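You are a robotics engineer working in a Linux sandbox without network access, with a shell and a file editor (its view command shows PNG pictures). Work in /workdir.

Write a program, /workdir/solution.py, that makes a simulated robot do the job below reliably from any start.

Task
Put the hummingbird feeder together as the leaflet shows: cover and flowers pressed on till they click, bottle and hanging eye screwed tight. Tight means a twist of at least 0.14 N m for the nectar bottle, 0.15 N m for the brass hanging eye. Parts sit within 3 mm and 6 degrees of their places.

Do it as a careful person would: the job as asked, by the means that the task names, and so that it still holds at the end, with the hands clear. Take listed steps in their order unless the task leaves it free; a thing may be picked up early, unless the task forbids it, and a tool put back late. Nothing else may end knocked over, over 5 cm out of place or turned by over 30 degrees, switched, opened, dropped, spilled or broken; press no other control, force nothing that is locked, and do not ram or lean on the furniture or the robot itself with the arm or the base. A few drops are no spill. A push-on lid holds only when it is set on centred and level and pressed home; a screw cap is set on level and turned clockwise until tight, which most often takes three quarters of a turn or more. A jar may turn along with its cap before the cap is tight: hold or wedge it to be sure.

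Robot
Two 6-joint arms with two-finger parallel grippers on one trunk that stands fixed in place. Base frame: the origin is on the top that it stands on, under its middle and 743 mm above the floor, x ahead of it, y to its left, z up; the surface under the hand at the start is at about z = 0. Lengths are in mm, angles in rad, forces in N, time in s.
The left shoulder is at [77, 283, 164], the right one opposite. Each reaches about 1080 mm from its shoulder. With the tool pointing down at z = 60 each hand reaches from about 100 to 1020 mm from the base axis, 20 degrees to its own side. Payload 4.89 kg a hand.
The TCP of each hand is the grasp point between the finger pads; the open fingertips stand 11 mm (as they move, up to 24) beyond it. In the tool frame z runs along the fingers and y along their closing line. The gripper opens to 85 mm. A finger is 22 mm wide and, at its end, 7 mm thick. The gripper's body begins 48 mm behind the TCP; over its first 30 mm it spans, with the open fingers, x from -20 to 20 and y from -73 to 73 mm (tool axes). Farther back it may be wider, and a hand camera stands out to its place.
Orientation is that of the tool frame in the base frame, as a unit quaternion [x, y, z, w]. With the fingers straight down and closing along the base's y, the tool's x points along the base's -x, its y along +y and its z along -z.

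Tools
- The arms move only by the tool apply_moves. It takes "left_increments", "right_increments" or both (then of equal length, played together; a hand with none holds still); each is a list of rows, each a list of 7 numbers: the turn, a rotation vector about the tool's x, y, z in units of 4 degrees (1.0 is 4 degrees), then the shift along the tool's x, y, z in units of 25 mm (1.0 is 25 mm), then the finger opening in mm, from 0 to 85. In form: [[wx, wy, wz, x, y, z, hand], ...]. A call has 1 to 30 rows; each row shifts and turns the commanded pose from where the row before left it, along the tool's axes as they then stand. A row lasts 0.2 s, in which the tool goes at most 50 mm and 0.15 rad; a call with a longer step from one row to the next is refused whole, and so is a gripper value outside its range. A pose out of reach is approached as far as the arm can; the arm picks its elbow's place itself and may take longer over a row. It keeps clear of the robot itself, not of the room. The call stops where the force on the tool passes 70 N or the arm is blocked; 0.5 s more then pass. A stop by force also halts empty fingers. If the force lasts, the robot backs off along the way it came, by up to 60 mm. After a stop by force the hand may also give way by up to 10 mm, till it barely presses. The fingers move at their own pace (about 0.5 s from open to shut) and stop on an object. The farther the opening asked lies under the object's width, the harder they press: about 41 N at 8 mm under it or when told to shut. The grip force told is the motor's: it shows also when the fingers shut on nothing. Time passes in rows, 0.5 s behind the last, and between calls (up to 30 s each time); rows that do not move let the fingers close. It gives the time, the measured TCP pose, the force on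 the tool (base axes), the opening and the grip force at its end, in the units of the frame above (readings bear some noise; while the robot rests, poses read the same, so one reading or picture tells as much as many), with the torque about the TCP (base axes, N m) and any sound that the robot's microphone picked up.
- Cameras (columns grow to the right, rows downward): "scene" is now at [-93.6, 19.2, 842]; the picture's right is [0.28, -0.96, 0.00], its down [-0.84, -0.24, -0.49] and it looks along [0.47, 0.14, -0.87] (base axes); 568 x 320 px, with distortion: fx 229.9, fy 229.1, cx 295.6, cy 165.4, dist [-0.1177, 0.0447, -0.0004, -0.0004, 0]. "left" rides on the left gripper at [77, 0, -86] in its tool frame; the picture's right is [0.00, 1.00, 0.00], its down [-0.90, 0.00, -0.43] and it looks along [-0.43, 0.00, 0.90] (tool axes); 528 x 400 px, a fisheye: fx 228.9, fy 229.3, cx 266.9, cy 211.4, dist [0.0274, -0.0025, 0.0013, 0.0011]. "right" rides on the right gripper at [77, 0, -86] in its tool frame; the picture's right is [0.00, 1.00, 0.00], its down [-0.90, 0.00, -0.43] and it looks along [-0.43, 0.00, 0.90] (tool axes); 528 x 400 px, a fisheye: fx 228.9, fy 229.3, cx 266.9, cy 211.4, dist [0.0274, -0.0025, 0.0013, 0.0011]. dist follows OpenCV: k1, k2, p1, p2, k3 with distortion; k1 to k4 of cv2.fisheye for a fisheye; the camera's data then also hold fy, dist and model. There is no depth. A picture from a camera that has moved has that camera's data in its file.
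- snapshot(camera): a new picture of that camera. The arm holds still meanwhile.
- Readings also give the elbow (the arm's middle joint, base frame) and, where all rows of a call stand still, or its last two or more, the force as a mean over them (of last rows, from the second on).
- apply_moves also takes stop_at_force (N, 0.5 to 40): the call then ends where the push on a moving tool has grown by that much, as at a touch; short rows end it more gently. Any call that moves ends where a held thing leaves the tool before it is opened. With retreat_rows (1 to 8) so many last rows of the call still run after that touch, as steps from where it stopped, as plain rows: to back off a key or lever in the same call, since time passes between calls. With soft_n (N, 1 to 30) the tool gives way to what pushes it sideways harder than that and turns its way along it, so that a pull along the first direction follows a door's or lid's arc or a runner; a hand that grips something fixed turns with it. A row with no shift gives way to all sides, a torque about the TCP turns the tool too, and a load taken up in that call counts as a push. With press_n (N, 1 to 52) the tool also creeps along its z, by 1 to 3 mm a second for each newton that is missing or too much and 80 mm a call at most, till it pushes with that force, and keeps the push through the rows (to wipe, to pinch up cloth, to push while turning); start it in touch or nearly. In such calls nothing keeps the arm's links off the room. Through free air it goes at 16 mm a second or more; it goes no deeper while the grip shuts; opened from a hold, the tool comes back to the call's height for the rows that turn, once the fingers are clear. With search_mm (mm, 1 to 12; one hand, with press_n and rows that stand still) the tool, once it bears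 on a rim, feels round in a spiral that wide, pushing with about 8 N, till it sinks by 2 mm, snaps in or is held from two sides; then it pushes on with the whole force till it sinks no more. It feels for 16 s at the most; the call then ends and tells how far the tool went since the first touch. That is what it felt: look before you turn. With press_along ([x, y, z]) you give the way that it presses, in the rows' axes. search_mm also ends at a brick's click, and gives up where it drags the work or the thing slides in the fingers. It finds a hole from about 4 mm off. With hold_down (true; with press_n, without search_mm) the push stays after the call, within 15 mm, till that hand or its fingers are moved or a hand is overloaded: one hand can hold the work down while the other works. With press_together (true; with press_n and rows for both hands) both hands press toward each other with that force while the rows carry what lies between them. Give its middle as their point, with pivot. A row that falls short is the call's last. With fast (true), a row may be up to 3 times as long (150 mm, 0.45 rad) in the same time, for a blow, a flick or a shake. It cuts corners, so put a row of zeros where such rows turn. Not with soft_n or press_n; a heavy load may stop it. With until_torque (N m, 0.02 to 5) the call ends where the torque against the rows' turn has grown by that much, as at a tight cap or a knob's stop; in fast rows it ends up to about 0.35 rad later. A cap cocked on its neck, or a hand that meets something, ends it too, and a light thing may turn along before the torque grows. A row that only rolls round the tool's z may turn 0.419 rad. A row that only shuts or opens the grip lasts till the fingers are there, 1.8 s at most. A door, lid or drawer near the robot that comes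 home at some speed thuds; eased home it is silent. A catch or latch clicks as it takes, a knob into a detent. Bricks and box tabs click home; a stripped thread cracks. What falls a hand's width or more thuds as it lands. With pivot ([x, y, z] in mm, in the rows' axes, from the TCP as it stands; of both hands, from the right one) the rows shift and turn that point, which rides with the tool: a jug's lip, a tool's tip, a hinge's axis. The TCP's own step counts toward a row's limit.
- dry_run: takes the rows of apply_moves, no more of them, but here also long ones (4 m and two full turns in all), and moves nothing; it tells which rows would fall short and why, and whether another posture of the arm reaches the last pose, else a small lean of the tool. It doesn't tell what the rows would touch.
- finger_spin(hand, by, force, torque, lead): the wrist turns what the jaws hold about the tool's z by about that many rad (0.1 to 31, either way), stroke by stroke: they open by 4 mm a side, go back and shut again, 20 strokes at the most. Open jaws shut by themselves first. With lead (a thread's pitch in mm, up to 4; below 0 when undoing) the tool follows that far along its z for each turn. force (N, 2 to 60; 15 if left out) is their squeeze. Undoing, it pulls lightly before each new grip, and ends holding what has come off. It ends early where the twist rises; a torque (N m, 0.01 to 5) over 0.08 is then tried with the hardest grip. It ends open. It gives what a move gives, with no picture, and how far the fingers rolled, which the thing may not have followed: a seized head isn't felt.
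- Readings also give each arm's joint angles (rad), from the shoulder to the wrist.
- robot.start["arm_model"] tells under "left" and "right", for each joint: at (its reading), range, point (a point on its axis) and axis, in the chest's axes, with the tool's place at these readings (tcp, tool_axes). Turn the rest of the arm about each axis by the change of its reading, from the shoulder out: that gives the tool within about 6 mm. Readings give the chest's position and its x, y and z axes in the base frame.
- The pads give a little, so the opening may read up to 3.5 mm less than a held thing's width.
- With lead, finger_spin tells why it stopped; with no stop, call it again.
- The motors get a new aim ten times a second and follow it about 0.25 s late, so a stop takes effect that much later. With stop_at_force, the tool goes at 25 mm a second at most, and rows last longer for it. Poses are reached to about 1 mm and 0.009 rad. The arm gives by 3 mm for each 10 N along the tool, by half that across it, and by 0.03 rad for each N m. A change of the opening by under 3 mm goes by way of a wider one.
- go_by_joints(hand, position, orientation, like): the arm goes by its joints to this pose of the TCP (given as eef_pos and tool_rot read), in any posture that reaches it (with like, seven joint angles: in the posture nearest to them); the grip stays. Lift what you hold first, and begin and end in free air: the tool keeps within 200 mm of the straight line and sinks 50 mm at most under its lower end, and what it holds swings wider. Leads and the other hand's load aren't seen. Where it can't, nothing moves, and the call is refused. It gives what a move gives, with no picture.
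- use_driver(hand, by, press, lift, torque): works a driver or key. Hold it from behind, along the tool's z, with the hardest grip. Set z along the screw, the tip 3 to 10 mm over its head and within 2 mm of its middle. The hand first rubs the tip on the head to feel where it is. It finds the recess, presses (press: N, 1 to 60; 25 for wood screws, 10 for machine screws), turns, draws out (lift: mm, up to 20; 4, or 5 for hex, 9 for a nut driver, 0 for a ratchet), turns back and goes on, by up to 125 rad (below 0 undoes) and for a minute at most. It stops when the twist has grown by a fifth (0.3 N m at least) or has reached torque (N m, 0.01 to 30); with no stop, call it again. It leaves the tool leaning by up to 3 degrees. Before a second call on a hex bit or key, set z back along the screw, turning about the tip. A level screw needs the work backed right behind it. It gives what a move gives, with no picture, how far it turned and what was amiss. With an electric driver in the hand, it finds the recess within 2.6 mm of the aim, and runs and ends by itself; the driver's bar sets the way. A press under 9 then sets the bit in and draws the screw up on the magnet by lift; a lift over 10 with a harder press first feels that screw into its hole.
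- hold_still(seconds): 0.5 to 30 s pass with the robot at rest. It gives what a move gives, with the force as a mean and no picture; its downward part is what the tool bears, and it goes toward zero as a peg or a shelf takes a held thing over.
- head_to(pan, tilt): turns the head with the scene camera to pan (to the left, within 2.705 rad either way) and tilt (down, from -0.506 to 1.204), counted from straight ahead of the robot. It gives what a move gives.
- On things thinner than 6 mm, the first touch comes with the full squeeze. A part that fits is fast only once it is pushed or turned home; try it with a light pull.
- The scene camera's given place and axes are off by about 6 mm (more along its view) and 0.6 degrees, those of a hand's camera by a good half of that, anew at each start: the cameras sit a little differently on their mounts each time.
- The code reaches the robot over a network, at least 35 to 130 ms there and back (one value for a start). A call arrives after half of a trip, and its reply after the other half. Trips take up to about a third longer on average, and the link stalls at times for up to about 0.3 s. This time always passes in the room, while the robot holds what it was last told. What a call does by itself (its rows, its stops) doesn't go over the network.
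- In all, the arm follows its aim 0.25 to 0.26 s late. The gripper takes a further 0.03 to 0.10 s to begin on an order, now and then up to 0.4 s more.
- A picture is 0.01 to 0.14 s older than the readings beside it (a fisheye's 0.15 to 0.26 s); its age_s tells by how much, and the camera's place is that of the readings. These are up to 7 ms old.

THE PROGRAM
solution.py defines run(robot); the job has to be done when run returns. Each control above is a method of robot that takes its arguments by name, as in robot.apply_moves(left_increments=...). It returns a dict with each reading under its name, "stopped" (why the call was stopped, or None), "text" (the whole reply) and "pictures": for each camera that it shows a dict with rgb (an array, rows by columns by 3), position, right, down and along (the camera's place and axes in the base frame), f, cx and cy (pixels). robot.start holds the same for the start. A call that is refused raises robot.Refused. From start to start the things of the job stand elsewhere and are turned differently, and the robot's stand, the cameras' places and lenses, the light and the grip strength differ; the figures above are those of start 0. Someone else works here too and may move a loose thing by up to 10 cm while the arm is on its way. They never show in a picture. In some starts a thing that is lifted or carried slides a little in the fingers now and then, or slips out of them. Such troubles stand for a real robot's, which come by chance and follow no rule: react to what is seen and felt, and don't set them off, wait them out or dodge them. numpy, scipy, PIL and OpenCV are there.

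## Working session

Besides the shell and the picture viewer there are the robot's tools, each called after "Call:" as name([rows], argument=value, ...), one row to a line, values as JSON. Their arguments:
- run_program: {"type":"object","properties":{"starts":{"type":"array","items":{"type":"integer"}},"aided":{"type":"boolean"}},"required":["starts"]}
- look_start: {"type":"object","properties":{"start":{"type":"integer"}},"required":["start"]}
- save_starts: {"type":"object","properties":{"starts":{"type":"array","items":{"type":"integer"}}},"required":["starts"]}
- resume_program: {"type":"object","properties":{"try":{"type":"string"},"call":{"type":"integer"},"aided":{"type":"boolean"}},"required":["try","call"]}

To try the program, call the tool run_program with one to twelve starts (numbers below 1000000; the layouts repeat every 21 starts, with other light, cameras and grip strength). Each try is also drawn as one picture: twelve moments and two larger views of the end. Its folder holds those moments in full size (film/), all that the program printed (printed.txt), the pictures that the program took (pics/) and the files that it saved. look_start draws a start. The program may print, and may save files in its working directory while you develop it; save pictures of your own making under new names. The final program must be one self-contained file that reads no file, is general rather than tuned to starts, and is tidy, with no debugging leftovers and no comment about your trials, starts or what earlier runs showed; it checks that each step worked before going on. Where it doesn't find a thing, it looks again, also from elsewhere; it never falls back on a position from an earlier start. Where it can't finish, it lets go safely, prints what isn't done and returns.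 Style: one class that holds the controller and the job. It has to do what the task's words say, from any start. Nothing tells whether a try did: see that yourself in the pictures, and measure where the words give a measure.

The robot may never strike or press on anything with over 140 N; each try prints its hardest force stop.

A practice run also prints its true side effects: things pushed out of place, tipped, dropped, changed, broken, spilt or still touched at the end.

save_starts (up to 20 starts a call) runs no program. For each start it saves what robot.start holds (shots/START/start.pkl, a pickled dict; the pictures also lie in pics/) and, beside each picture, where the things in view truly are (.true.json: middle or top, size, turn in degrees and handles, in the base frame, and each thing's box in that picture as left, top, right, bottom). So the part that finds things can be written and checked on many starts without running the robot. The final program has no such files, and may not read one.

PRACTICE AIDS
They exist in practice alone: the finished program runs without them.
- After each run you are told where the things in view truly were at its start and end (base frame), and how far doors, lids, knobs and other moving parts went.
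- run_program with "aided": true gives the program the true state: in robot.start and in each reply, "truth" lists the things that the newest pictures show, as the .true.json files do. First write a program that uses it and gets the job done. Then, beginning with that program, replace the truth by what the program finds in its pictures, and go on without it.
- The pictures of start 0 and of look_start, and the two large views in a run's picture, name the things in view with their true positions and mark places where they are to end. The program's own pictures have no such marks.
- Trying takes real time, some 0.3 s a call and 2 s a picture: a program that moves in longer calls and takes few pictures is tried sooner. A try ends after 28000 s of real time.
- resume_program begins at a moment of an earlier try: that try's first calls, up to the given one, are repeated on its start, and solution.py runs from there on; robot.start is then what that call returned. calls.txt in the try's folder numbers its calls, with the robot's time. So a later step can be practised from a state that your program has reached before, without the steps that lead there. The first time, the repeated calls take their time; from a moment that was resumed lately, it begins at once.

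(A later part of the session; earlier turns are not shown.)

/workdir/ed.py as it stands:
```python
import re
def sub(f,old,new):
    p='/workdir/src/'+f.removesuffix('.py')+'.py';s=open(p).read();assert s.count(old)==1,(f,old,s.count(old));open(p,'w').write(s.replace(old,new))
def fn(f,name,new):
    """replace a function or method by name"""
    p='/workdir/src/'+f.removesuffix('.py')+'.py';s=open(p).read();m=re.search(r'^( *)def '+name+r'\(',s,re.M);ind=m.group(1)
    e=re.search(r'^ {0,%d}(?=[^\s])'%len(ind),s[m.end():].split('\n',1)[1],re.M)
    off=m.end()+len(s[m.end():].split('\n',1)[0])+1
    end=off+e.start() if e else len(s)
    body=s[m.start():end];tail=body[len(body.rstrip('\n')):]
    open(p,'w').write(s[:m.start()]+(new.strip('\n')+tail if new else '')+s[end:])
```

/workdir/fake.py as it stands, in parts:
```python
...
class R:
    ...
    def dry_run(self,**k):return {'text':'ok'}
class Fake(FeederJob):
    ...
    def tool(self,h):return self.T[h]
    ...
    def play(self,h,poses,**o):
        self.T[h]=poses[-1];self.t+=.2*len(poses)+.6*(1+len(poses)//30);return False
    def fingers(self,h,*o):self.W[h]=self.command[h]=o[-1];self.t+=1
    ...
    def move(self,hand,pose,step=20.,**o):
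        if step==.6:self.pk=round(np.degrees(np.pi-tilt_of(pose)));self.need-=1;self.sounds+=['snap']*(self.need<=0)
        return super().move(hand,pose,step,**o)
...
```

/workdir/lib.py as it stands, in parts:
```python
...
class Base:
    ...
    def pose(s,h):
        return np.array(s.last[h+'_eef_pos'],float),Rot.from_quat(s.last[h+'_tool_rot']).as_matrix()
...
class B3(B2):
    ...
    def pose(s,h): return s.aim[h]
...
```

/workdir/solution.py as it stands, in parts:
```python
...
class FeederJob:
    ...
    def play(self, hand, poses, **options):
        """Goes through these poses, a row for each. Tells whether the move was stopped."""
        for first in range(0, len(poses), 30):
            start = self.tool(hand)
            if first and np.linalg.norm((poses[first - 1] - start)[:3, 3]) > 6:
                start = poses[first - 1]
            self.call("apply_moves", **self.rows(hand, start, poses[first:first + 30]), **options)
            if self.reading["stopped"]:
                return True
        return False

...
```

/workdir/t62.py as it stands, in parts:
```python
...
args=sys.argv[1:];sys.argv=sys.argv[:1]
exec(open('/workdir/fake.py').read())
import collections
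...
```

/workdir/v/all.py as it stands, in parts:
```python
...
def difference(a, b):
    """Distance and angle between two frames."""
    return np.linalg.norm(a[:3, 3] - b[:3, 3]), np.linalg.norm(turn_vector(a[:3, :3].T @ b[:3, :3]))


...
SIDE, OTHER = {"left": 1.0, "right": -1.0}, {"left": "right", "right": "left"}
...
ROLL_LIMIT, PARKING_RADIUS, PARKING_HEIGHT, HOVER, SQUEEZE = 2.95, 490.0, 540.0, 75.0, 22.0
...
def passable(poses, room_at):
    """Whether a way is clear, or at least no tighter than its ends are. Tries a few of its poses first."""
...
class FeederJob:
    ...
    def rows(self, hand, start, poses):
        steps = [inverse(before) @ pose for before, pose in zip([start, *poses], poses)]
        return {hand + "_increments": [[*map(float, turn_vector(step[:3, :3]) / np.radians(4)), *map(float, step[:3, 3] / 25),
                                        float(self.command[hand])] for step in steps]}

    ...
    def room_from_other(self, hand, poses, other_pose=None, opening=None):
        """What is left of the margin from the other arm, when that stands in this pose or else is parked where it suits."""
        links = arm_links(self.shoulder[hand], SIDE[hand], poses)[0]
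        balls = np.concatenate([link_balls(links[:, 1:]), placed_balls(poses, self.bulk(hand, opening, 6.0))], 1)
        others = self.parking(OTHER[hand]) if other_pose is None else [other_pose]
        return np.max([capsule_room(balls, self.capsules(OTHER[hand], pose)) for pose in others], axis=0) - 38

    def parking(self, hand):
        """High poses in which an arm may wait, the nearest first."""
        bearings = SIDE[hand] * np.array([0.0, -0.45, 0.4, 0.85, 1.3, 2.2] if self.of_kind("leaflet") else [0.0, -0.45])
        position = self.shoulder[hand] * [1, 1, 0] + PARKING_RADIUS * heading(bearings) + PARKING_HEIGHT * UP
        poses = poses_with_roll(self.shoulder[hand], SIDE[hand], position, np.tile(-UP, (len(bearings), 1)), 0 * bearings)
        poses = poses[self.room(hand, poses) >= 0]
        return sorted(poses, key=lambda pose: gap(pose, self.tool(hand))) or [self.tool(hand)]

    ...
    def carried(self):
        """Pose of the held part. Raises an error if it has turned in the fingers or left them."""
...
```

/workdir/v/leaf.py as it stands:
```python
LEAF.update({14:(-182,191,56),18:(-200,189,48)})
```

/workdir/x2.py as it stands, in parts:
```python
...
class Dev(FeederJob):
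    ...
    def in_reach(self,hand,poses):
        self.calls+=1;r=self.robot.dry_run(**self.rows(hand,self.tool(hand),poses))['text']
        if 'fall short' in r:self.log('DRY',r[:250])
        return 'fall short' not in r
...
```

Call:
run_program(starts=[312,313,314,315,316,317,318,319,320,321,322,323])

```text
start 312: the program ran to its end; ended at 624 s after 340 calls; force stops 0; side effects: none; picture: runs/058_start312/film.png
truly, at the start (base frame, mm): nectar dish middle [239.0, 29.0, 15.0], turned 41.0 degrees; copper rain roof middle [-82.0, -186.0, 18.0], turned -23.0 degrees; ant moat cup middle [292.0, -239.0, 14.0], turned -138.0 degrees; feeder cover middle [95.0, -106.0, 14.0], turned 42.0 degrees; feeding flower middle [385.0, 304.0, 10.0], turned 35.0 degrees; feeding flower middle [503.0, 103.0, 10.0], turned -86.0 degrees; feeding flower middle [273.0, 235.0, 10.0], turned 158.0 degrees; feeding flower middle [400.0, 65.0, 10.0], turned -73.0 degrees; nectar bottle middle [584.0, 211.0, 96.0], turned -131.0 degrees; brass hanging eye middle [97.0, 138.0, 23.0], turned -139.0 degrees; drying block middle [396.0, 204.0, 10.0], turned 46.0 degrees
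truly, at the end (base frame, mm): nectar dish middle [232.0, 34.0, 15.0], turned 31.0 degrees; copper rain roof middle [231.0, 34.0, 174.0], turned -57.0 degrees; ant moat cup middle [231.0, 35.0, 205.0], turned -96.0 degrees; feeder cover middle [232.0, 34.0, 37.0], turned 31.0 degrees; feeding flower middle [255.0, -5.0, 36.0], turned -24.0 degrees; feeding flower middle [208.0, 73.0, 36.0], turned -55.0 degrees; feeding flower middle [271.0, 58.0, 36.0], turned 143.0 degrees; feeding flower middle [192.0, 10.0, 36.0], turned -72.0 degrees; nectar bottle middle [232.0, 34.0, 130.0], turned 20.0 degrees; brass hanging eye middle [232.0, 34.0, 242.0], turned -11.0 degrees
The nectar bottle holds against 0.21 N m.
The hanging eye holds against 0.22 N m.
The feeder is put together.

start 313: the program ran to its end; ended at 808 s after 444 calls; force stops 0; side effects: none; picture: runs/058_start313/film.png
truly, at the start (base frame, mm): nectar dish middle [317.0, 170.0, 15.0], turned -89.0 degrees; copper rain roof middle [266.0, 649.0, 18.0], turned -145.0 degrees; ant moat cup middle [160.0, 346.0, 14.0], turned -108.0 degrees; feeder cover middle [302.0, 395.0, 14.0], turned 100.0 degrees; feeding flower middle [191.0, 145.0, 10.0], turned -157.0 degrees; feeding flower middle [406.0, -102.0, 10.0], turned 111.0 degrees; feeding flower middle [253.0, -214.0, 10.0], turned -2.0 degrees; feeding flower middle [403.0, 22.0, 10.0], turned -81.0 degrees; nectar bottle middle [159.0, -49.0, 96.0], turned 163.0 degrees; brass hanging eye middle [444.0, 446.0, 23.0], turned -30.0 degrees; leaflet middle [663.0, 373.0, 133.0], turned -95.0 degrees; drying block middle [305.0, -65.0, 10.0], turned -90.0 degrees
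truly, at the end (base frame, mm): nectar dish middle [317.0, 161.0, 15.0], turned -123.0 degrees; copper rain roof middle [317.0, 161.0, 174.0], turned 89.0 degrees; ant moat cup middle [317.0, 161.0, 205.0], turned -175.0 degrees; feeder cover middle [317.0, 162.0, 37.0], turned 57.0 degrees; feeding flower middle [356.0, 137.0, 36.0], turned 156.0 degrees; feeding flower middle [293.0, 123.0, 36.0], turned 94.0 degrees; feeding flower middle [279.0, 187.0, 36.0], turned 18.0 degrees; nectar bottle middle [317.0, 162.0, 130.0], turned -94.0 degrees; brass hanging eye middle [318.0, 162.0, 242.0], turned 71.0 degrees
The nectar bottle holds against 0.22 N m.
Trying again: the ant moat cup slipped out of the fingers
The hanging eye holds against 0.22 N m.
The feeder is put together.

start 314: the program ran to its end; ended at 720 s after 369 calls; force stops 0; side effects: none; picture: runs/058_start314/film.png
truly, at the start (base frame, mm): nectar dish middle [318.0, 149.0, 15.0], turned -100.0 degrees; copper rain roof middle [279.0, 582.0, 18.0], turned -77.0 degrees; ant moat cup middle [389.0, 306.0, 14.0], turned -155.0 degrees; feeder cover middle [113.0, 261.0, 14.0], turned 87.0 degrees; feeding flower middle [173.0, 96.0, 10.0], turned -49.0 degrees; feeding flower middle [457.0, 171.0, 10.0], turned 23.0 degrees; feeding flower middle [164.0, -46.0, 10.0], turned -107.0 degrees; feeding flower middle [426.0, -56.0, 10.0], turned -13.0 degrees; nectar bottle middle [182.0, -161.0, 96.0], turned 108.0 degrees; brass hanging eye middle [483.0, 305.0, 23.0], turned -36.0 degrees; leaflet middle [631.0, 373.0, 133.0], turned -89.0 degrees; drying block middle [305.0, -65.0, 10.0], turned -90.0 degrees
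truly, at the end (base frame, mm): nectar dish middle [328.0, 141.0, 15.0], turned -119.0 degrees; copper rain roof middle [328.0, 140.0, 174.0], turned 168.0 degrees; ant moat cup middle [327.0, 141.0, 205.0], turned -160.0 degrees; feeder cover middle [328.0, 141.0, 37.0], turned 61.0 degrees; feeding flower middle [350.0, 181.0, 36.0], turned -77.0 degrees; feeding flower middle [305.0, 101.0, 36.0], turned 9.0 degrees; feeding flower middle [288.0, 164.0, 36.0], turned -123.0 degrees; feeding flower middle [368.0, 119.0, 36.0], turned -26.0 degrees; nectar bottle middle [328.0, 141.0, 130.0], turned -103.0 degrees; brass hanging eye middle [328.0, 141.0, 242.0], turned -16.0 degrees
The nectar bottle holds against 0.23 N m.
The hanging eye holds against 0.22 N m.
The feeder is put together.

start 315: the program ran to its end; ended at 758 s after 407 calls; force stops 0; side effects: none; picture: runs/058_start315/film.png
truly, at the start (base frame, mm): nectar dish middle [300.0, 100.0, 15.0], turned -178.0 degrees; copper rain roof middle [276.0, 480.0, 18.0], turned -10.0 degrees; ant moat cup middle [151.0, 200.0, 14.0], turned -59.0 degrees; feeder cover middle [296.0, 287.0, 14.0], turned -81.0 degrees; feeding flower middle [166.0, 84.0, 10.0], turned 171.0 degrees; feeding flower middle [379.0, -200.0, 10.0], turned -152.0 degrees; feeding flower middle [211.0, -217.0, 10.0], turned 135.0 degrees; feeding flower middle [172.0, 0.0, 10.0], turned 2.0 degrees; nectar bottle middle [524.0, -2.0, 96.0], turned 149.0 degrees; brass hanging eye middle [452.0, 306.0, 23.0], turned 78.0 degrees; leaflet middle [613.0, 370.0, 133.0], turned -98.0 degrees; drying block middle [305.0, -115.0, 10.0], turned -90.0 degrees
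truly, at the end (base frame, mm): nectar dish middle [288.0, 104.0, 15.0], turned 148.0 degrees; copper rain roof middle [288.0, 103.0, 174.0], turned -43.0 degrees; ant moat cup middle [288.0, 104.0, 205.0], turned -94.0 degrees; feeder cover middle [289.0, 103.0, 37.0], turned -122.0 degrees; feeding flower middle [264.0, 64.0, 36.0], turned 124.0 degrees; feeding flower middle [328.0, 79.0, 36.0], turned -140.0 degrees; feeding flower middle [250.0, 128.0, 36.0], turned 118.0 degrees; feeding flower middle [313.0, 142.0, 36.0], turned -30.0 degrees; nectar bottle middle [289.0, 103.0, 130.0], turned -79.0 degrees; brass hanging eye middle [288.0, 103.0, 242.0], turned 151.0 degrees
The nectar bottle holds against 0.22 N m.
The hanging eye holds against 0.21 N m.
The feeder is put together.

start 316: the program ran to its end; ended at 755 s after 397 calls; force stops 0; side effects: none; picture: runs/058_start316/film.png
truly, at the start (base frame, mm): nectar dish middle [218.0, 139.0, 15.0], turned 179.0 degrees; copper rain roof middle [308.0, 609.0, 18.0], turned 80.0 degrees; ant moat cup middle [212.0, 277.0, 14.0], turned 3.0 degrees; feeder cover middle [306.0, 410.0, 14.0], turned -47.0 degrees; feeding flower middle [445.0, 243.0, 10.0], turned -92.0 degrees; feeding flower middle [186.0, -133.0, 10.0], turned 70.0 degrees; feeding flower middle [382.0, 113.0, 10.0], turned 125.0 degrees; feeding flower middle [376.0, -5.0, 12.0], turned 78.0 degrees; nectar bottle middle [459.0, -40.0, 96.0], turned 5.0 degrees; brass hanging eye middle [447.0, 461.0, 23.0], turned 96.0 degrees; leaflet middle [633.0, 449.0, 133.0], turned -108.0 degrees; drying block middle [297.0, -69.0, 10.0], turned -82.0 degrees
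truly, at the end (base frame, mm): nectar dish middle [211.0, 142.0, 15.0], turned 151.0 degrees; copper rain roof middle [212.0, 142.0, 174.0], turned -46.0 degrees; ant moat cup middle [211.0, 142.0, 205.0], turned -20.0 degrees; feeder cover middle [212.0, 141.0, 37.0], turned -120.0 degrees; feeding flower middle [252.0, 119.0, 36.0], turned -121.0 degrees; feeding flower middle [172.0, 164.0, 36.0], turned 70.0 degrees; feeding flower middle [189.0, 101.0, 36.0], turned 110.0 degrees; feeding flower middle [234.0, 181.0, 36.0], turned 122.0 degrees; nectar bottle middle [212.0, 141.0, 130.0], turned 156.0 degrees; brass hanging eye middle [212.0, 142.0, 242.0], turned 75.0 degrees
The nectar bottle holds against 0.21 N m.
The hanging eye holds against 0.22 N m.
The feeder is put together.

start 317: the program ran to its end; ended at 816 s after 421 calls; force stops 0; side effects: none; picture: runs/058_start317/film.png
truly, at the start (base frame, mm): nectar dish middle [358.0, 152.0, 15.0], turned -81.0 degrees; copper rain roof middle [366.0, 554.0, 18.0], turned -164.0 degrees; ant moat cup middle [190.0, 421.0, 14.0], turned -55.0 degrees; feeder cover middle [305.0, 340.0, 14.0], turned -90.0 degrees; feeding flower middle [200.0, 157.0, 10.0], turned -130.0 degrees; feeding flower middle [402.0, -126.0, 10.0], turned 47.0 degrees; feeding flower middle [195.0, -129.0, 10.0], turned 12.0 degrees; feeding flower middle [267.0, -180.0, 10.0], turned -69.0 degrees; nectar bottle middle [497.0, -6.0, 96.0], turned -38.0 degrees; brass hanging eye middle [444.0, 291.0, 23.0], turned 80.0 degrees; leaflet middle [629.0, 366.0, 133.0], turned -105.0 degrees; drying block middle [305.0, -65.0, 10.0], turned -90.0 degrees
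truly, at the end (base frame, mm): nectar dish middle [355.0, 124.0, 15.0], turned -165.0 degrees; copper rain roof middle [355.0, 125.0, 174.0], turned 43.0 degrees; ant moat cup middle [355.0, 125.0, 205.0], turned -149.0 degrees; feeder cover middle [356.0, 124.0, 37.0], turned -166.0 degrees; feeding flower middle [400.0, 136.0, 36.0], turned 140.0 degrees; feeding flower middle [344.0, 169.0, 36.0], turned -52.0 degrees; feeding flower middle [367.0, 80.0, 36.0], turned -63.0 degrees; feeding flower middle [311.0, 113.0, 36.0], turned -160.0 degrees; brass hanging eye middle [355.0, 124.0, 242.0], turned -151.0 degrees
Trying again: the fingers did not shut on the feeding flower
The nectar bottle holds against 0.23 N m.
Trying again: the feeder has shifted under the hanging eye
The hanging eye holds against 0.25 N m.
The feeder is put together.

start 318: the program ran to its end; ended at 674 s after 350 calls; force stops 0; side effects: none; picture: runs/058_start318/film.png
truly, at the start (base frame, mm): nectar dish middle [330.0, 32.0, 15.0], turned 3.0 degrees; copper rain roof middle [299.0, 527.0, 18.0], turned -56.0 degrees; ant moat cup middle [247.0, 348.0, 14.0], turned -88.0 degrees; feeder cover middle [136.0, 231.0, 14.0], turned -84.0 degrees; feeding flower middle [372.0, 163.0, 10.0], turned 178.0 degrees; feeding flower middle [176.0, 45.0, 10.0], turned 141.0 degrees; feeding flower middle [152.0, 106.0, 10.0], turned -40.0 degrees; feeding flower middle [148.0, -35.0, 10.0], turned -62.0 degrees; nectar bottle middle [221.0, -193.0, 96.0], turned 52.0 degrees; brass hanging eye middle [389.0, 242.0, 23.0], turned -149.0 degrees; leaflet middle [611.0, 308.0, 133.0], turned -97.0 degrees; drying block middle [308.0, -186.0, 10.0],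 turned -113.0 degrees
truly, at the end (base frame, mm): nectar dish middle [337.0, 29.0, 15.0], turned -10.0 degrees; copper rain roof middle [336.0, 29.0, 174.0], turned -158.0 degrees; ant moat cup middle [336.0, 28.0, 205.0], turned -118.0 degrees; feeder cover middle [336.0, 29.0, 37.0], turned -100.0 degrees; feeding flower middle [344.0, 75.0, 36.0], turned 168.0 degrees; feeding flower middle [291.0, 37.0, 36.0], turned 115.0 degrees; feeding flower middle [381.0, 21.0, 36.0], turned -80.0 degrees; feeding flower middle [328.0, -16.0, 36.0], turned -117.0 degrees; nectar bottle middle [336.0, 29.0, 130.0], turned -137.0 degrees; brass hanging eye middle [337.0, 29.0, 242.0], turned -24.0 degrees
The nectar bottle holds against 0.22 N m.
The hanging eye holds against 0.20 N m.
The feeder is put together.

start 319: the program ran to its end; ended at 569 s after 296 calls; force stops 0; side effects: none; picture: runs/058_start319/film.png
truly, at the start (base frame, mm): nectar dish middle [238.0, 35.0, 15.0], turned -87.0 degrees; copper rain roof middle [211.0, 450.0, 18.0], turned 171.0 degrees; ant moat cup middle [317.0, 315.0, 14.0], turned -141.0 degrees; feeder cover middle [159.0, 260.0, 14.0], turned -102.0 degrees; feeding flower middle [98.0, -183.0, 10.0], turned -146.0 degrees; feeding flower middle [95.0, -50.0, 10.0], turned -170.0 degrees; feeding flower middle [78.0, -208.0, 10.0], turned -102.0 degrees; nectar bottle middle [410.0, -139.0, 96.0], turned -172.0 degrees; brass hanging eye middle [310.0, 205.0, 23.0], turned -93.0 degrees; leaflet middle [504.0, 352.0, 133.0], turned -86.0 degrees
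truly, at the end (base frame, mm): nectar dish middle [242.0, 39.0, 15.0], turned -88.0 degrees; copper rain roof middle [241.0, 430.0, 18.0], turned 165.0 degrees; ant moat cup middle [317.0, 315.0, 14.0], turned -141.0 degrees; feeder cover middle [242.0, 39.0, 37.0], turned -88.0 degrees; feeding flower middle [196.0, 37.0, 36.0], turned -120.0 degrees; feeding flower middle [288.0, 41.0, 36.0], turned -22.0 degrees; feeding flower middle [244.0, -7.0, 36.0], turned 162.0 degrees; feeding flower middle [240.0, 85.0, 36.0], turned -34.0 degrees; nectar bottle middle [410.0, -139.0, 96.0], turned -172.0 degrees; brass hanging eye middle [310.0, 205.0, 23.0], turned -93.0 degrees
Trying again: the rain roof slipped out of the fingers
Trying again: the left arm was held up on its way
While setting a part down: the left arm was held up on its way
While setting a part down: the left arm was held up on its way
While setting a part down: the left arm was held up on its way
Trying again: the left arm was held up on its way
While setting a part down: the left arm was held up on its way
While setting a part down: the left arm was held up on its way
While setting a part down: the left arm was held up on its way
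Trying again: the left arm was held up on its way
Trying again: the left arm was held up on its way
Trying again: the left arm was held up on its way
Trying again: the left arm was held up on its way
Trying again: the left arm was held up on its way
Trying again: the left arm was held up on its way
Trying again: the left arm was held up on its way
Trying again: the left arm was held up on its way
Not done: still to go on: nectar bottle, rain roof, ant moat cup, hanging eye
Trying again: the left arm was held up on its way
Trying again: the left arm was held up on its way

start 320: the program ran to its end; ended at 867 s after 430 calls; force stops 0; side effects: none; picture: runs/058_start320/film.png
truly, at the start (base frame, mm): nectar dish middle [267.0, 157.0, 15.0], turned -70.0 degrees; copper rain roof middle [367.0, 587.0, 18.0], turned -83.0 degrees; ant moat cup middle [200.0, 427.0, 14.0], turned -177.0 degrees; feeder cover middle [363.0, 381.0, 14.0], turned 28.0 degrees; feeding flower middle [411.0, -116.0, 10.0], turned 7.0 degrees; feeding flower middle [187.0, -75.0, 10.0], turned -118.0 degrees; feeding flower middle [338.0, -182.0, 10.0], turned -173.0 degrees; feeding flower middle [226.0, -149.0, 10.0], turned -147.0 degrees; nectar bottle middle [330.0, -65.0, 102.0], turned -90.0 degrees; brass hanging eye middle [149.0, 345.0, 23.0], turned -86.0 degrees; drying block middle [305.0, -65.0, 10.0], turned -90.0 degrees
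truly, at the end (base frame, mm): nectar dish middle [264.0, 154.0, 15.0], turned -88.0 degrees; copper rain roof middle [263.0, 155.0, 174.0], turned -178.0 degrees; ant moat cup middle [264.0, 154.0, 205.0], turned 117.0 degrees; feeder cover middle [264.0, 155.0, 37.0], turned 2.0 degrees; feeding flower middle [263.0, 201.0, 36.0], turned 24.0 degrees; feeding flower middle [218.0, 153.0, 36.0], turned -93.0 degrees; feeding flower middle [266.0, 109.0, 36.0], turned 174.0 degrees; feeding flower middle [310.0, 156.0, 36.0], turned -130.0 degrees; nectar bottle middle [264.0, 155.0, 130.0], turned 62.0 degrees; brass hanging eye middle [265.0, 155.0, 242.0], turned -14.0 degrees
Trying again: the fingers did not shut on the feeding flower
The nectar bottle holds against 0.21 N m.
The hanging eye holds against 0.21 N m.
The feeder is put together.

start 321: the program ran to its end; ended at 720 s after 381 calls; force stops 0; side effects: none; picture: runs/058_start321/film.png
truly, at the start (base frame, mm): nectar dish middle [364.0, 110.0, 15.0], turned -78.0 degrees; copper rain roof middle [206.0, 526.0, 18.0], turned 104.0 degrees; ant moat cup middle [274.0, 286.0, 14.0], turned -104.0 degrees; feeder cover middle [437.0, 370.0, 14.0], turned -166.0 degrees; feeding flower middle [209.0, 241.0, 10.0], turned -107.0 degrees; feeding flower middle [202.0, -103.0, 10.0], turned 71.0 degrees; feeding flower middle [419.0, -78.0, 10.0], turned 133.0 degrees; feeding flower middle [399.0, -138.0, 10.0], turned 84.0 degrees; nectar bottle middle [156.0, 108.0, 96.0], turned -128.0 degrees; brass hanging eye middle [191.0, 183.0, 23.0], turned -166.0 degrees; leaflet middle [669.0, 291.0, 133.0], turned -81.0 degrees; drying block middle [305.0, -115.0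, 10.0], turned -90.0 degrees
truly, at the end (base frame, mm): nectar dish middle [359.0, 114.0, 15.0], turned -87.0 degrees; copper rain roof middle [359.0, 115.0, 174.0], turned 22.0 degrees; ant moat cup middle [360.0, 116.0, 205.0], turned -121.0 degrees; feeder cover middle [359.0, 115.0, 37.0], turned -176.0 degrees; feeding flower middle [313.0, 111.0, 36.0], turned -118.0 degrees; feeding flower middle [363.0, 69.0, 36.0], turned 89.0 degrees; feeding flower middle [405.0, 118.0, 36.0], turned 137.0 degrees; feeding flower middle [356.0, 161.0, 36.0], turned 118.0 degrees; nectar bottle middle [359.0, 115.0, 130.0], turned -3.0 degrees; brass hanging eye middle [360.0, 115.0, 242.0], turned -22.0 degrees
The nectar bottle holds against 0.22 N m.
The hanging eye holds against 0.21 N m.
The feeder is put together.

start 322: the program ran to its end; ended at 957 s after 553 calls; force stops 0; side effects: none; picture: runs/058_start322/film.png
truly, at the start (base frame, mm): nectar dish middle [305.0, 136.0, 15.0], turned -90.0 degrees; copper rain roof middle [287.0, 653.0, 18.0], turned -161.0 degrees; ant moat cup middle [109.0, 295.0, 14.0], turned 174.0 degrees; feeder cover middle [327.0, 356.0, 14.0], turned -4.0 degrees; feeding flower middle [287.0, -183.0, 10.0], turned 178.0 degrees; feeding flower middle [389.0, -67.0, 12.0], turned 56.0 degrees; feeding flower middle [380.0, -156.0, 9.0], turned 31.0 degrees; feeding flower middle [425.0, 9.0, 10.0], turned -106.0 degrees; nectar bottle middle [186.0, -37.0, 96.0], turned -21.0 degrees; brass hanging eye middle [351.0, 499.0, 23.0], turned 61.0 degrees; drying block middle [305.0, -65.0, 10.0], turned -90.0 degrees
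truly, at the end (base frame, mm): nectar dish middle [304.0, 135.0, 15.0], turned -121.0 degrees; copper rain roof middle [304.0, 135.0, 174.0], turned 62.0 degrees; ant moat cup middle [304.0, 136.0, 205.0], turned 151.0 degrees; feeder cover middle [305.0, 135.0, 37.0], turned -30.0 degrees; feeding flower middle [265.0, 159.0, 36.0], turned 113.0 degrees; feeding flower middle [281.0, 96.0, 36.0], turned 105.0 degrees; feeding flower middle [344.0, 112.0, 36.0], turned -121.0 degrees; nectar bottle middle [305.0, 135.0, 130.0], turned 95.0 degrees; brass hanging eye middle [305.0, 136.0, 242.0], turned 79.0 degrees
The nectar bottle holds against 0.22 N m.
Trying again: the fingers did not shut on the rain roof
The hanging eye holds against 0.22 N m.
The feeder is put together.

start 323: the program ran to its end; ended at 692 s after 361 calls; force stops 0; side effects: none; picture: runs/058_start323/film.png
truly, at the start (base frame, mm): nectar dish middle [318.0, 42.0, 15.0], turned -85.0 degrees; copper rain roof middle [285.0, 527.0, 18.0], turned 143.0 degrees; ant moat cup middle [104.0, 223.0, 14.0], turned -161.0 degrees; feeder cover middle [387.0, 240.0, 14.0], turned -158.0 degrees; feeding flower middle [162.0, -204.0, 10.0], turned -109.0 degrees; feeding flower middle [164.0, -50.0, 10.0], turned -133.0 degrees; feeding flower middle [175.0, -127.0, 10.0], turned 43.0 degrees; feeding flower middle [388.0, -133.0, 10.0], turned -156.0 degrees; nectar bottle middle [420.0, -218.0, 96.0], turned 71.0 degrees; brass hanging eye middle [211.0, 280.0, 23.0], turned -90.0 degrees; leaflet middle [634.0, 316.0, 133.0], turned -86.0 degrees; drying block middle [305.0, -165.0, 10.0], turned -90.0 degrees
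truly, at the end (base frame, mm): nectar dish middle [320.0, 45.0, 15.0], turned -90.0 degrees; copper rain roof middle [320.0, 45.0, 174.0], turned 35.0 degrees; ant moat cup middle [320.0, 45.0, 205.0], turned 168.0 degrees; feeder cover middle [320.0, 45.0, 37.0], turned -179.0 degrees; feeding flower middle [320.0, -1.0, 36.0], turned -94.0 degrees; feeding flower middle [274.0, 45.0, 36.0], turned -132.0 degrees; feeding flower middle [319.0, 91.0, 36.0], turned 59.0 degrees; feeding flower middle [366.0, 46.0, 36.0], turned -127.0 degrees; nectar bottle middle [320.0, 45.0, 130.0], turned -106.0 degrees; brass hanging eye middle [320.0, 45.0, 242.0], turned -10.0 degrees
The nectar bottle holds against 0.21 N m.
The hanging eye holds against 0.20 N m.
The feeder is put together.
```

```bash
cd /workdir; cp solution.py v/solution_058.py; tail -62 runs/058_start319/calls.txt | cut -c1-150 | awk '{printf "%s | ", $0} END{print ""}' | sed 's/ s / /g;s/apply_moves/am/g'; ls runs/058_start319/film runs/058_start319/pics | tail -32 | tr '\n' ' '
```

```text
235 471.8 am | 236 471.8 snapshot | 237 474.3 am | 238 474.4 dry_run | 239 474.4 snapshot | 240 474.8 dry_run | 241 477.8 am | 242 479.6 am | 243 480.6 am | 244 481.5 am | 245 483.1 am | 246 485.2 am | 247 485.3 snapshot | 248 488.1 am | 249 489.1 am | 250 489.1 snapshot | 251 490.3 am | 252 491.3 am | 253 491.3 snapshot | 254 492.6 am | 255 493.5 am | 256 493.6 snapshot | 257 494.8 am | 258 497.8 am | 259 499.7 am | 260 501.9 am | 261 505.9 am | 262 508.1 am | 263 508.1 snapshot | 264 510.6 am | 265 510.7 dry_run | 266 510.7 snapshot | 267 511.2 dry_run | 268 514.2 am | 269 516.1 am | 270 517.9 am | 271 520.0 am | 272 520.1 snapshot | 273 527.0 am | 274 528.0 am | 275 528.0 snapshot | 276 532.6 am | 277 533.5 am |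 278 533.6 snapshot | 279 538.2 am | 280 539.1 am | 281 539.2 snapshot | 282 544.0 am | 283 547.0 am | 284 549.3 am | 285 551.5 am | 286 553.5 am | 287 554.6 am | 288 556.1 am | 289 557.1 am | 290 558.2 am | 291 559.7 am | 292 560.8 am | 293 561.8 am | 294 562.6 am | 295 563.4 am | 296 569.4 am | 
244_left.json 244_left.png 254_left.json 254_left.png 260_right.json 260_right.png 264_right.json 264_right.png 276_right.json 276_right.png 279_right.json 279_right.png 287_right.json 287_right.png 290_right.json 290_right.png 294_right.json 294_right.png 297_right.json 297_right.png 304_right.json 304_right.png 307_right.json 307_right.png 314_right.json 314_right.png 317_right.json 317_right.png 320_right.json 320_right.png 323_right.json 323_right.png 
```

View /workdir/runs/058_start319/film.png

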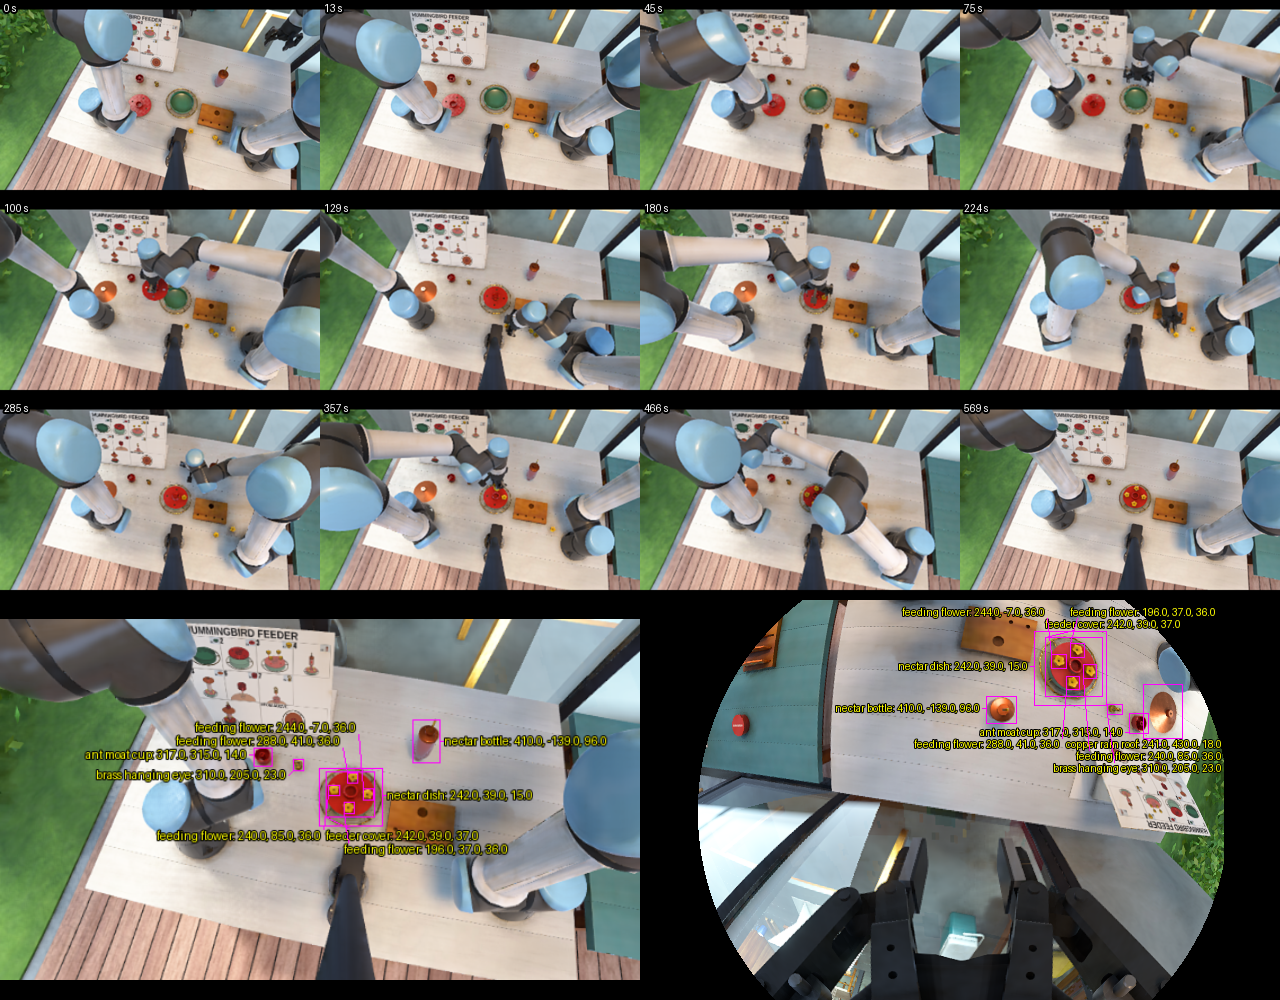

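```bash
cd /workdir && python3 - <<'E'
exec(open('/workdir/ed.py').read())
fn('g1_motion','in_reach','''
    def in_reach(self, hand, poses):
        """Whether the robot's own check lets the hand go through these poses."""
        poses = poses[::-1][::len(poses) // 30 + 1][::-1]
        return not len(poses) or "fall short" not in self.robot.dry_run(**self.rows(hand, self.tool(hand), poses))["text"]
''')
fn('g1_motion','route','''
    def past_other(self, hand, ways, other_pose):
        """Those of these ways that are clear of the other arm."""
        return (poses[1:] for poses in ways if passable(poses, lambda some: self.room_from_other(hand, some, other_pose)))
''')
fn('g1_motion','travel','''
    def travel(self, hand, goal, then=(), make_way=True):
        """Goes to a pose in free air, if there is a way. The other arm is parked clear of the poses that follow, too."""
        other, ends = OTHER[hand], np.array([goal, *then])
        places = [(min(self.room_from_other(hand, ends, pose).min(), 0), pose) for pose in self.parking(other)]
        places = sorted([place for place in places if place[0] >= -SQUEEZE], key=lambda place: -place[0])
        any_way, *copies = itertools.tee(self.ways(hand, goal), len(places) + 1)
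        for (room, waiting), ways in zip(places, copies):
            if make_way and room < places[0][0] - 2:
                break
            first, ways = itertools.tee(self.past_other(hand, ways, waiting))
            if next(first, None) is not None and self.wait_at(other, waiting) and self.follow(hand, ways):
                return True
        if not (make_way and places) or next(any_way, None) is None:
            return False
        self.park(hand)
        return self.travel(hand, goal, then, False)

    def wait_at(self, hand, pose):
        """Takes an arm to this waiting pose, past the other arm as that stands. Tells whether it is there."""
        other_pose = self.tool(OTHER[hand])
        if difference(self.tool(hand), pose)[0] < 15:
            return True
        clear = self.room_from_other(hand, pose[None], other_pose)[0] >= 0
        return clear and self.follow(hand, self.past_other(hand, self.ways(hand, pose), other_pose))
''')
fn('g1_motion','park','''
    def park(self, hand):
        return any(self.wait_at(hand, pose) for pose in self.parking(hand))
''')
fn('g1_motion','follow','''
    def follow(self, hand, ways):
        """Goes along the first of these ways that is in reach. Tells whether there was one."""
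        for way in itertools.islice(ways, 4):
            if self.in_reach(hand, way):
                if len(way) and (self.play(hand, way) or difference(self.tool(hand), way[-1])[0] > 15):
                    if self.held:
                        self.carried()
                    raise RuntimeError(f"the {hand} arm was held up on its way")
                if len(way) > 1 and difference(self.tool(hand), way[-1])[0] > 5:
                    self.move(hand, way[-1])
                return True
        return False
''')
E
grep -n "self.route\|self.follow\|self.park(" src/*.py | cut -c1-140
python3 - <<'E'
s=open('/workdir/x2.py').read()
s=s.replace("        self.calls+=1;r=self.robot.dry_run(","        if not len(poses):return True\n        poses=poses[::-1][::len(poses)//30+1][::-1]\n        self.calls+=1;r=self.robot.dry_run(")
open('/workdir/x2.py','w').write(s)
s=open('/workdir/fake.py').read()
s=s.replace("        self.T[h]=poses[-1];self.t+=","        if len(poses)>8:\n            r=self.room_from_other(h,np.array(poses),self.T[OTHER[h]]).min()\n            if r<-12:self.out.append(f'!{h[0]}{r:.0f}')\n        self.T[h]=poses[-1];self.t+=")
open('/workdir/fake.py','w').write(s)
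E
export OMP_NUM_THREADS=1; (seq 0 20; seq 42 83) | xargs -P 2 -n 3 python3 fake.py | sort -n > /tmp/f.txt; grep -c . /tmp/f.txt; grep '\[\|!\|Error\|TIME' /tmp/f.txt | cut -c1-300; awk '{printf "%s:%s/%s ",$1,$2,$3}' /tmp/f.txt
```

```text
src/g1_motion.py:179:            if next(first, None) is not None and self.wait_at(other, waiting) and self.follow(hand, ways):
src/g1_motion.py:183:        self.park(hand)
src/g1_motion.py:192:        return clear and self.follow(hand, self.past_other(hand, self.ways(hand, pose), other_pose))
src/g2_seeing.py:81:            self.park(hand)
63
3 t614 cpu9 !l-14 coR flR flR flR flR boR roL cuR eyR
4 t802 cpu17 coR flR11 flR43 >(117,166) flR2 >(138,226) flR32 h0 >(190,214) flR !r-15 flL flL11 roR11 h-0 >(181,248) boR roR cuR eyR
7 t734 cpu20 coR flR flL32 h3 >(437,4) flR flR25 h0 >(497,25) flR flR !l-22 cuR11 h-0 >(93,192) boR roL cuR eyL
8 t626 cpu11 coR flR flR flR flL boR roL !l-25 cuR eyR
9 t649 cpu11 coR flR flR flR flL25 h0 >(481,-7) flR boR roL !l-21 cuR eyR
11 t653 cpu11 coR flR flR flR flR cuR23 h0 >(232,270) boR roL cuR !l-29 eyR
20 t623 cpu10 !l-38 coR flR flR flR flR boR roL cuR eyR
45 t614 cpu10 !l-14 coR flR flR flR flR boR roL cuR eyR
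46 t829 cpu16 coR ~fl(170,-346) flR11 flR43 >(117,166) flR2 >(138,226) flR32 h0 >(190,214) flR !r-15 flL flL11 roR11 h-0 >(181,248) boR ~ro(145,289) roR cuR ~ey(293,138) eyR11 h0 >(410,-139) eyR
49 t735 cpu21 coR flR flL32 h3 >(437,4) flR flR25 h0 >(497,25) flR flR !l-22 cuR11 h-0 >(93,192) ~bo(166,-96) boR roL cuR eyL
53 t670 cpu13 ~co(280,387) coR ~fl(518,24) flR flR flR ~fl(184,-240) flL cuR23 h0 >(280,387) ~bo(582,-128) boR ~ro(341,599) roL ~cu(368,383) cuR !l-29 eyR
62 t622 cpu10 !l-38 coR flR flR ~fl(157,43) flR ~fl(400,-17) flR boR roL cuR eyR
65 t689 cpu12 ~co(327,374) coR ~fl(121,202) !l-16 flR flR flR flR cuR23 h0 >(139,152) boR roL cuR ~ey(378,291) eyR11 h0 >(228,283) eyR
66 t610 cpu9 !l-14 coR flR ~fl(86,30) flR ~fl(134,99) flR ~fl(164,145) flR boR ~ro(363,575) roL cuR eyR
67 t796 cpu16 coR ~fl(66,-286) flR11 flR43 >(117,166) flR2 >(138,226) flR32 h0 >(190,214) flR ~fl(66,-245) !r-15 flL flL roR11 h-0 >(181,248) boR roR cuR ~ey(309,265) eyR
70 t733 cpu21 coR flR ~fl(318,-243) flL32 h3 >(437,4) flR ~fl(355,-282) flR25 h0 >(497,25) flR ~fl(371,-242) flR !l-22 cuR11 h-0 >(93,192) ~bo(201,-85) boR ~ro(319,703) roL cuR ~ey(392,469) eyL
71 t626 cpu13 ~co(393,283) coR flR ~fl(110,-176) flR flR flL ~bo(476,-208) boR ~ro(296,607) roL !l-25 cuR eyR
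72 t699 cpu13 coR ~fl(414,266) flR ~fl(501,302) flR ~fl(431,300) flR flL25 h0 >(481,-7) flR boR roL !l-21 cuR ~ey(240,273) eyL11 h-0 >(378,377) eyR
74 t654 cpu12 coR flR flR flR flR cuR23 h0 >(232,270) boR ~ro(456,619) roL cuR !l-29 eyR
76 t672 cpu13 coR flR flR flR ~fl(144,-268) !r-19 flL cuR23 h0 >(111,151) ~bo(176,-10) boR ~ro(329,682) roL ~cu(204,133) cuR11 eyL
81 t233 cpu6 coR ~fl(322,279) flR ~fl(370,315) flR flR flR ~bo(596,274) [the feeder is not to be seen] [the feeder is not to be seen] ~bo(638,278) [the feeder is not to be seen] [the feeder is not to be seen] ~bo(643,363) [the feeder is not to be seen] ~bo(621,415) [the feeder is not to be seen] ~bo
0:t632/cpu10 1:t660/cpu11 2:t642/cpu10 3:t614/cpu9 4:t802/cpu17 5:t710/cpu11 6:t645/cpu10 7:t734/cpu20 8:t626/cpu11 9:t649/cpu11 10:t622/cpu10 11:t653/cpu11 12:t626/cpu11 13:t657/cpu14 14:t602/cpu8 15:t595/cpu7 16:t686/cpu15 17:t652/cpu11 18:t566/cpu6 19:t661/cpu19 20:t623/cpu10 42:t632/cpu12 43:t659/cpu11 44:t654/cpu12 45:t614/cpu10 46:t829/cpu16 47:t709/cpu12 48:t645/cpu11 49:t735/cpu21 50:t647/cpu15 51:t673/cpu13 52:t621/cpu10 53:t670/cpu13 54:t630/cpu12 55:t676/cpu14 56:t605/cpu8 57:t596/cpu7 58:t721/cpu17 59:t649/cpu12 60:t613/cpu7 61:t675/cpu19 62:t622/cpu10 63:t661/cpu13 64:t640/cpu10 65:t689/cpu12 66:t610/cpu9 67:t796/cpu16 68:t686/cpu10 69:t668/cpu12 70:t733/cpu21 71:t626/cpu13 72:t699/cpu13 73:t622/cpu10 74:t654/cpu12 75:t633/cpu10 76:t672/cpu13 77:t603/cpu7 78:t600/cpu7 79:t688/cpu14 80:t651/cpu10 81:t233/cpu6 82:t666/cpu18 83:t620/cpu10 
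```

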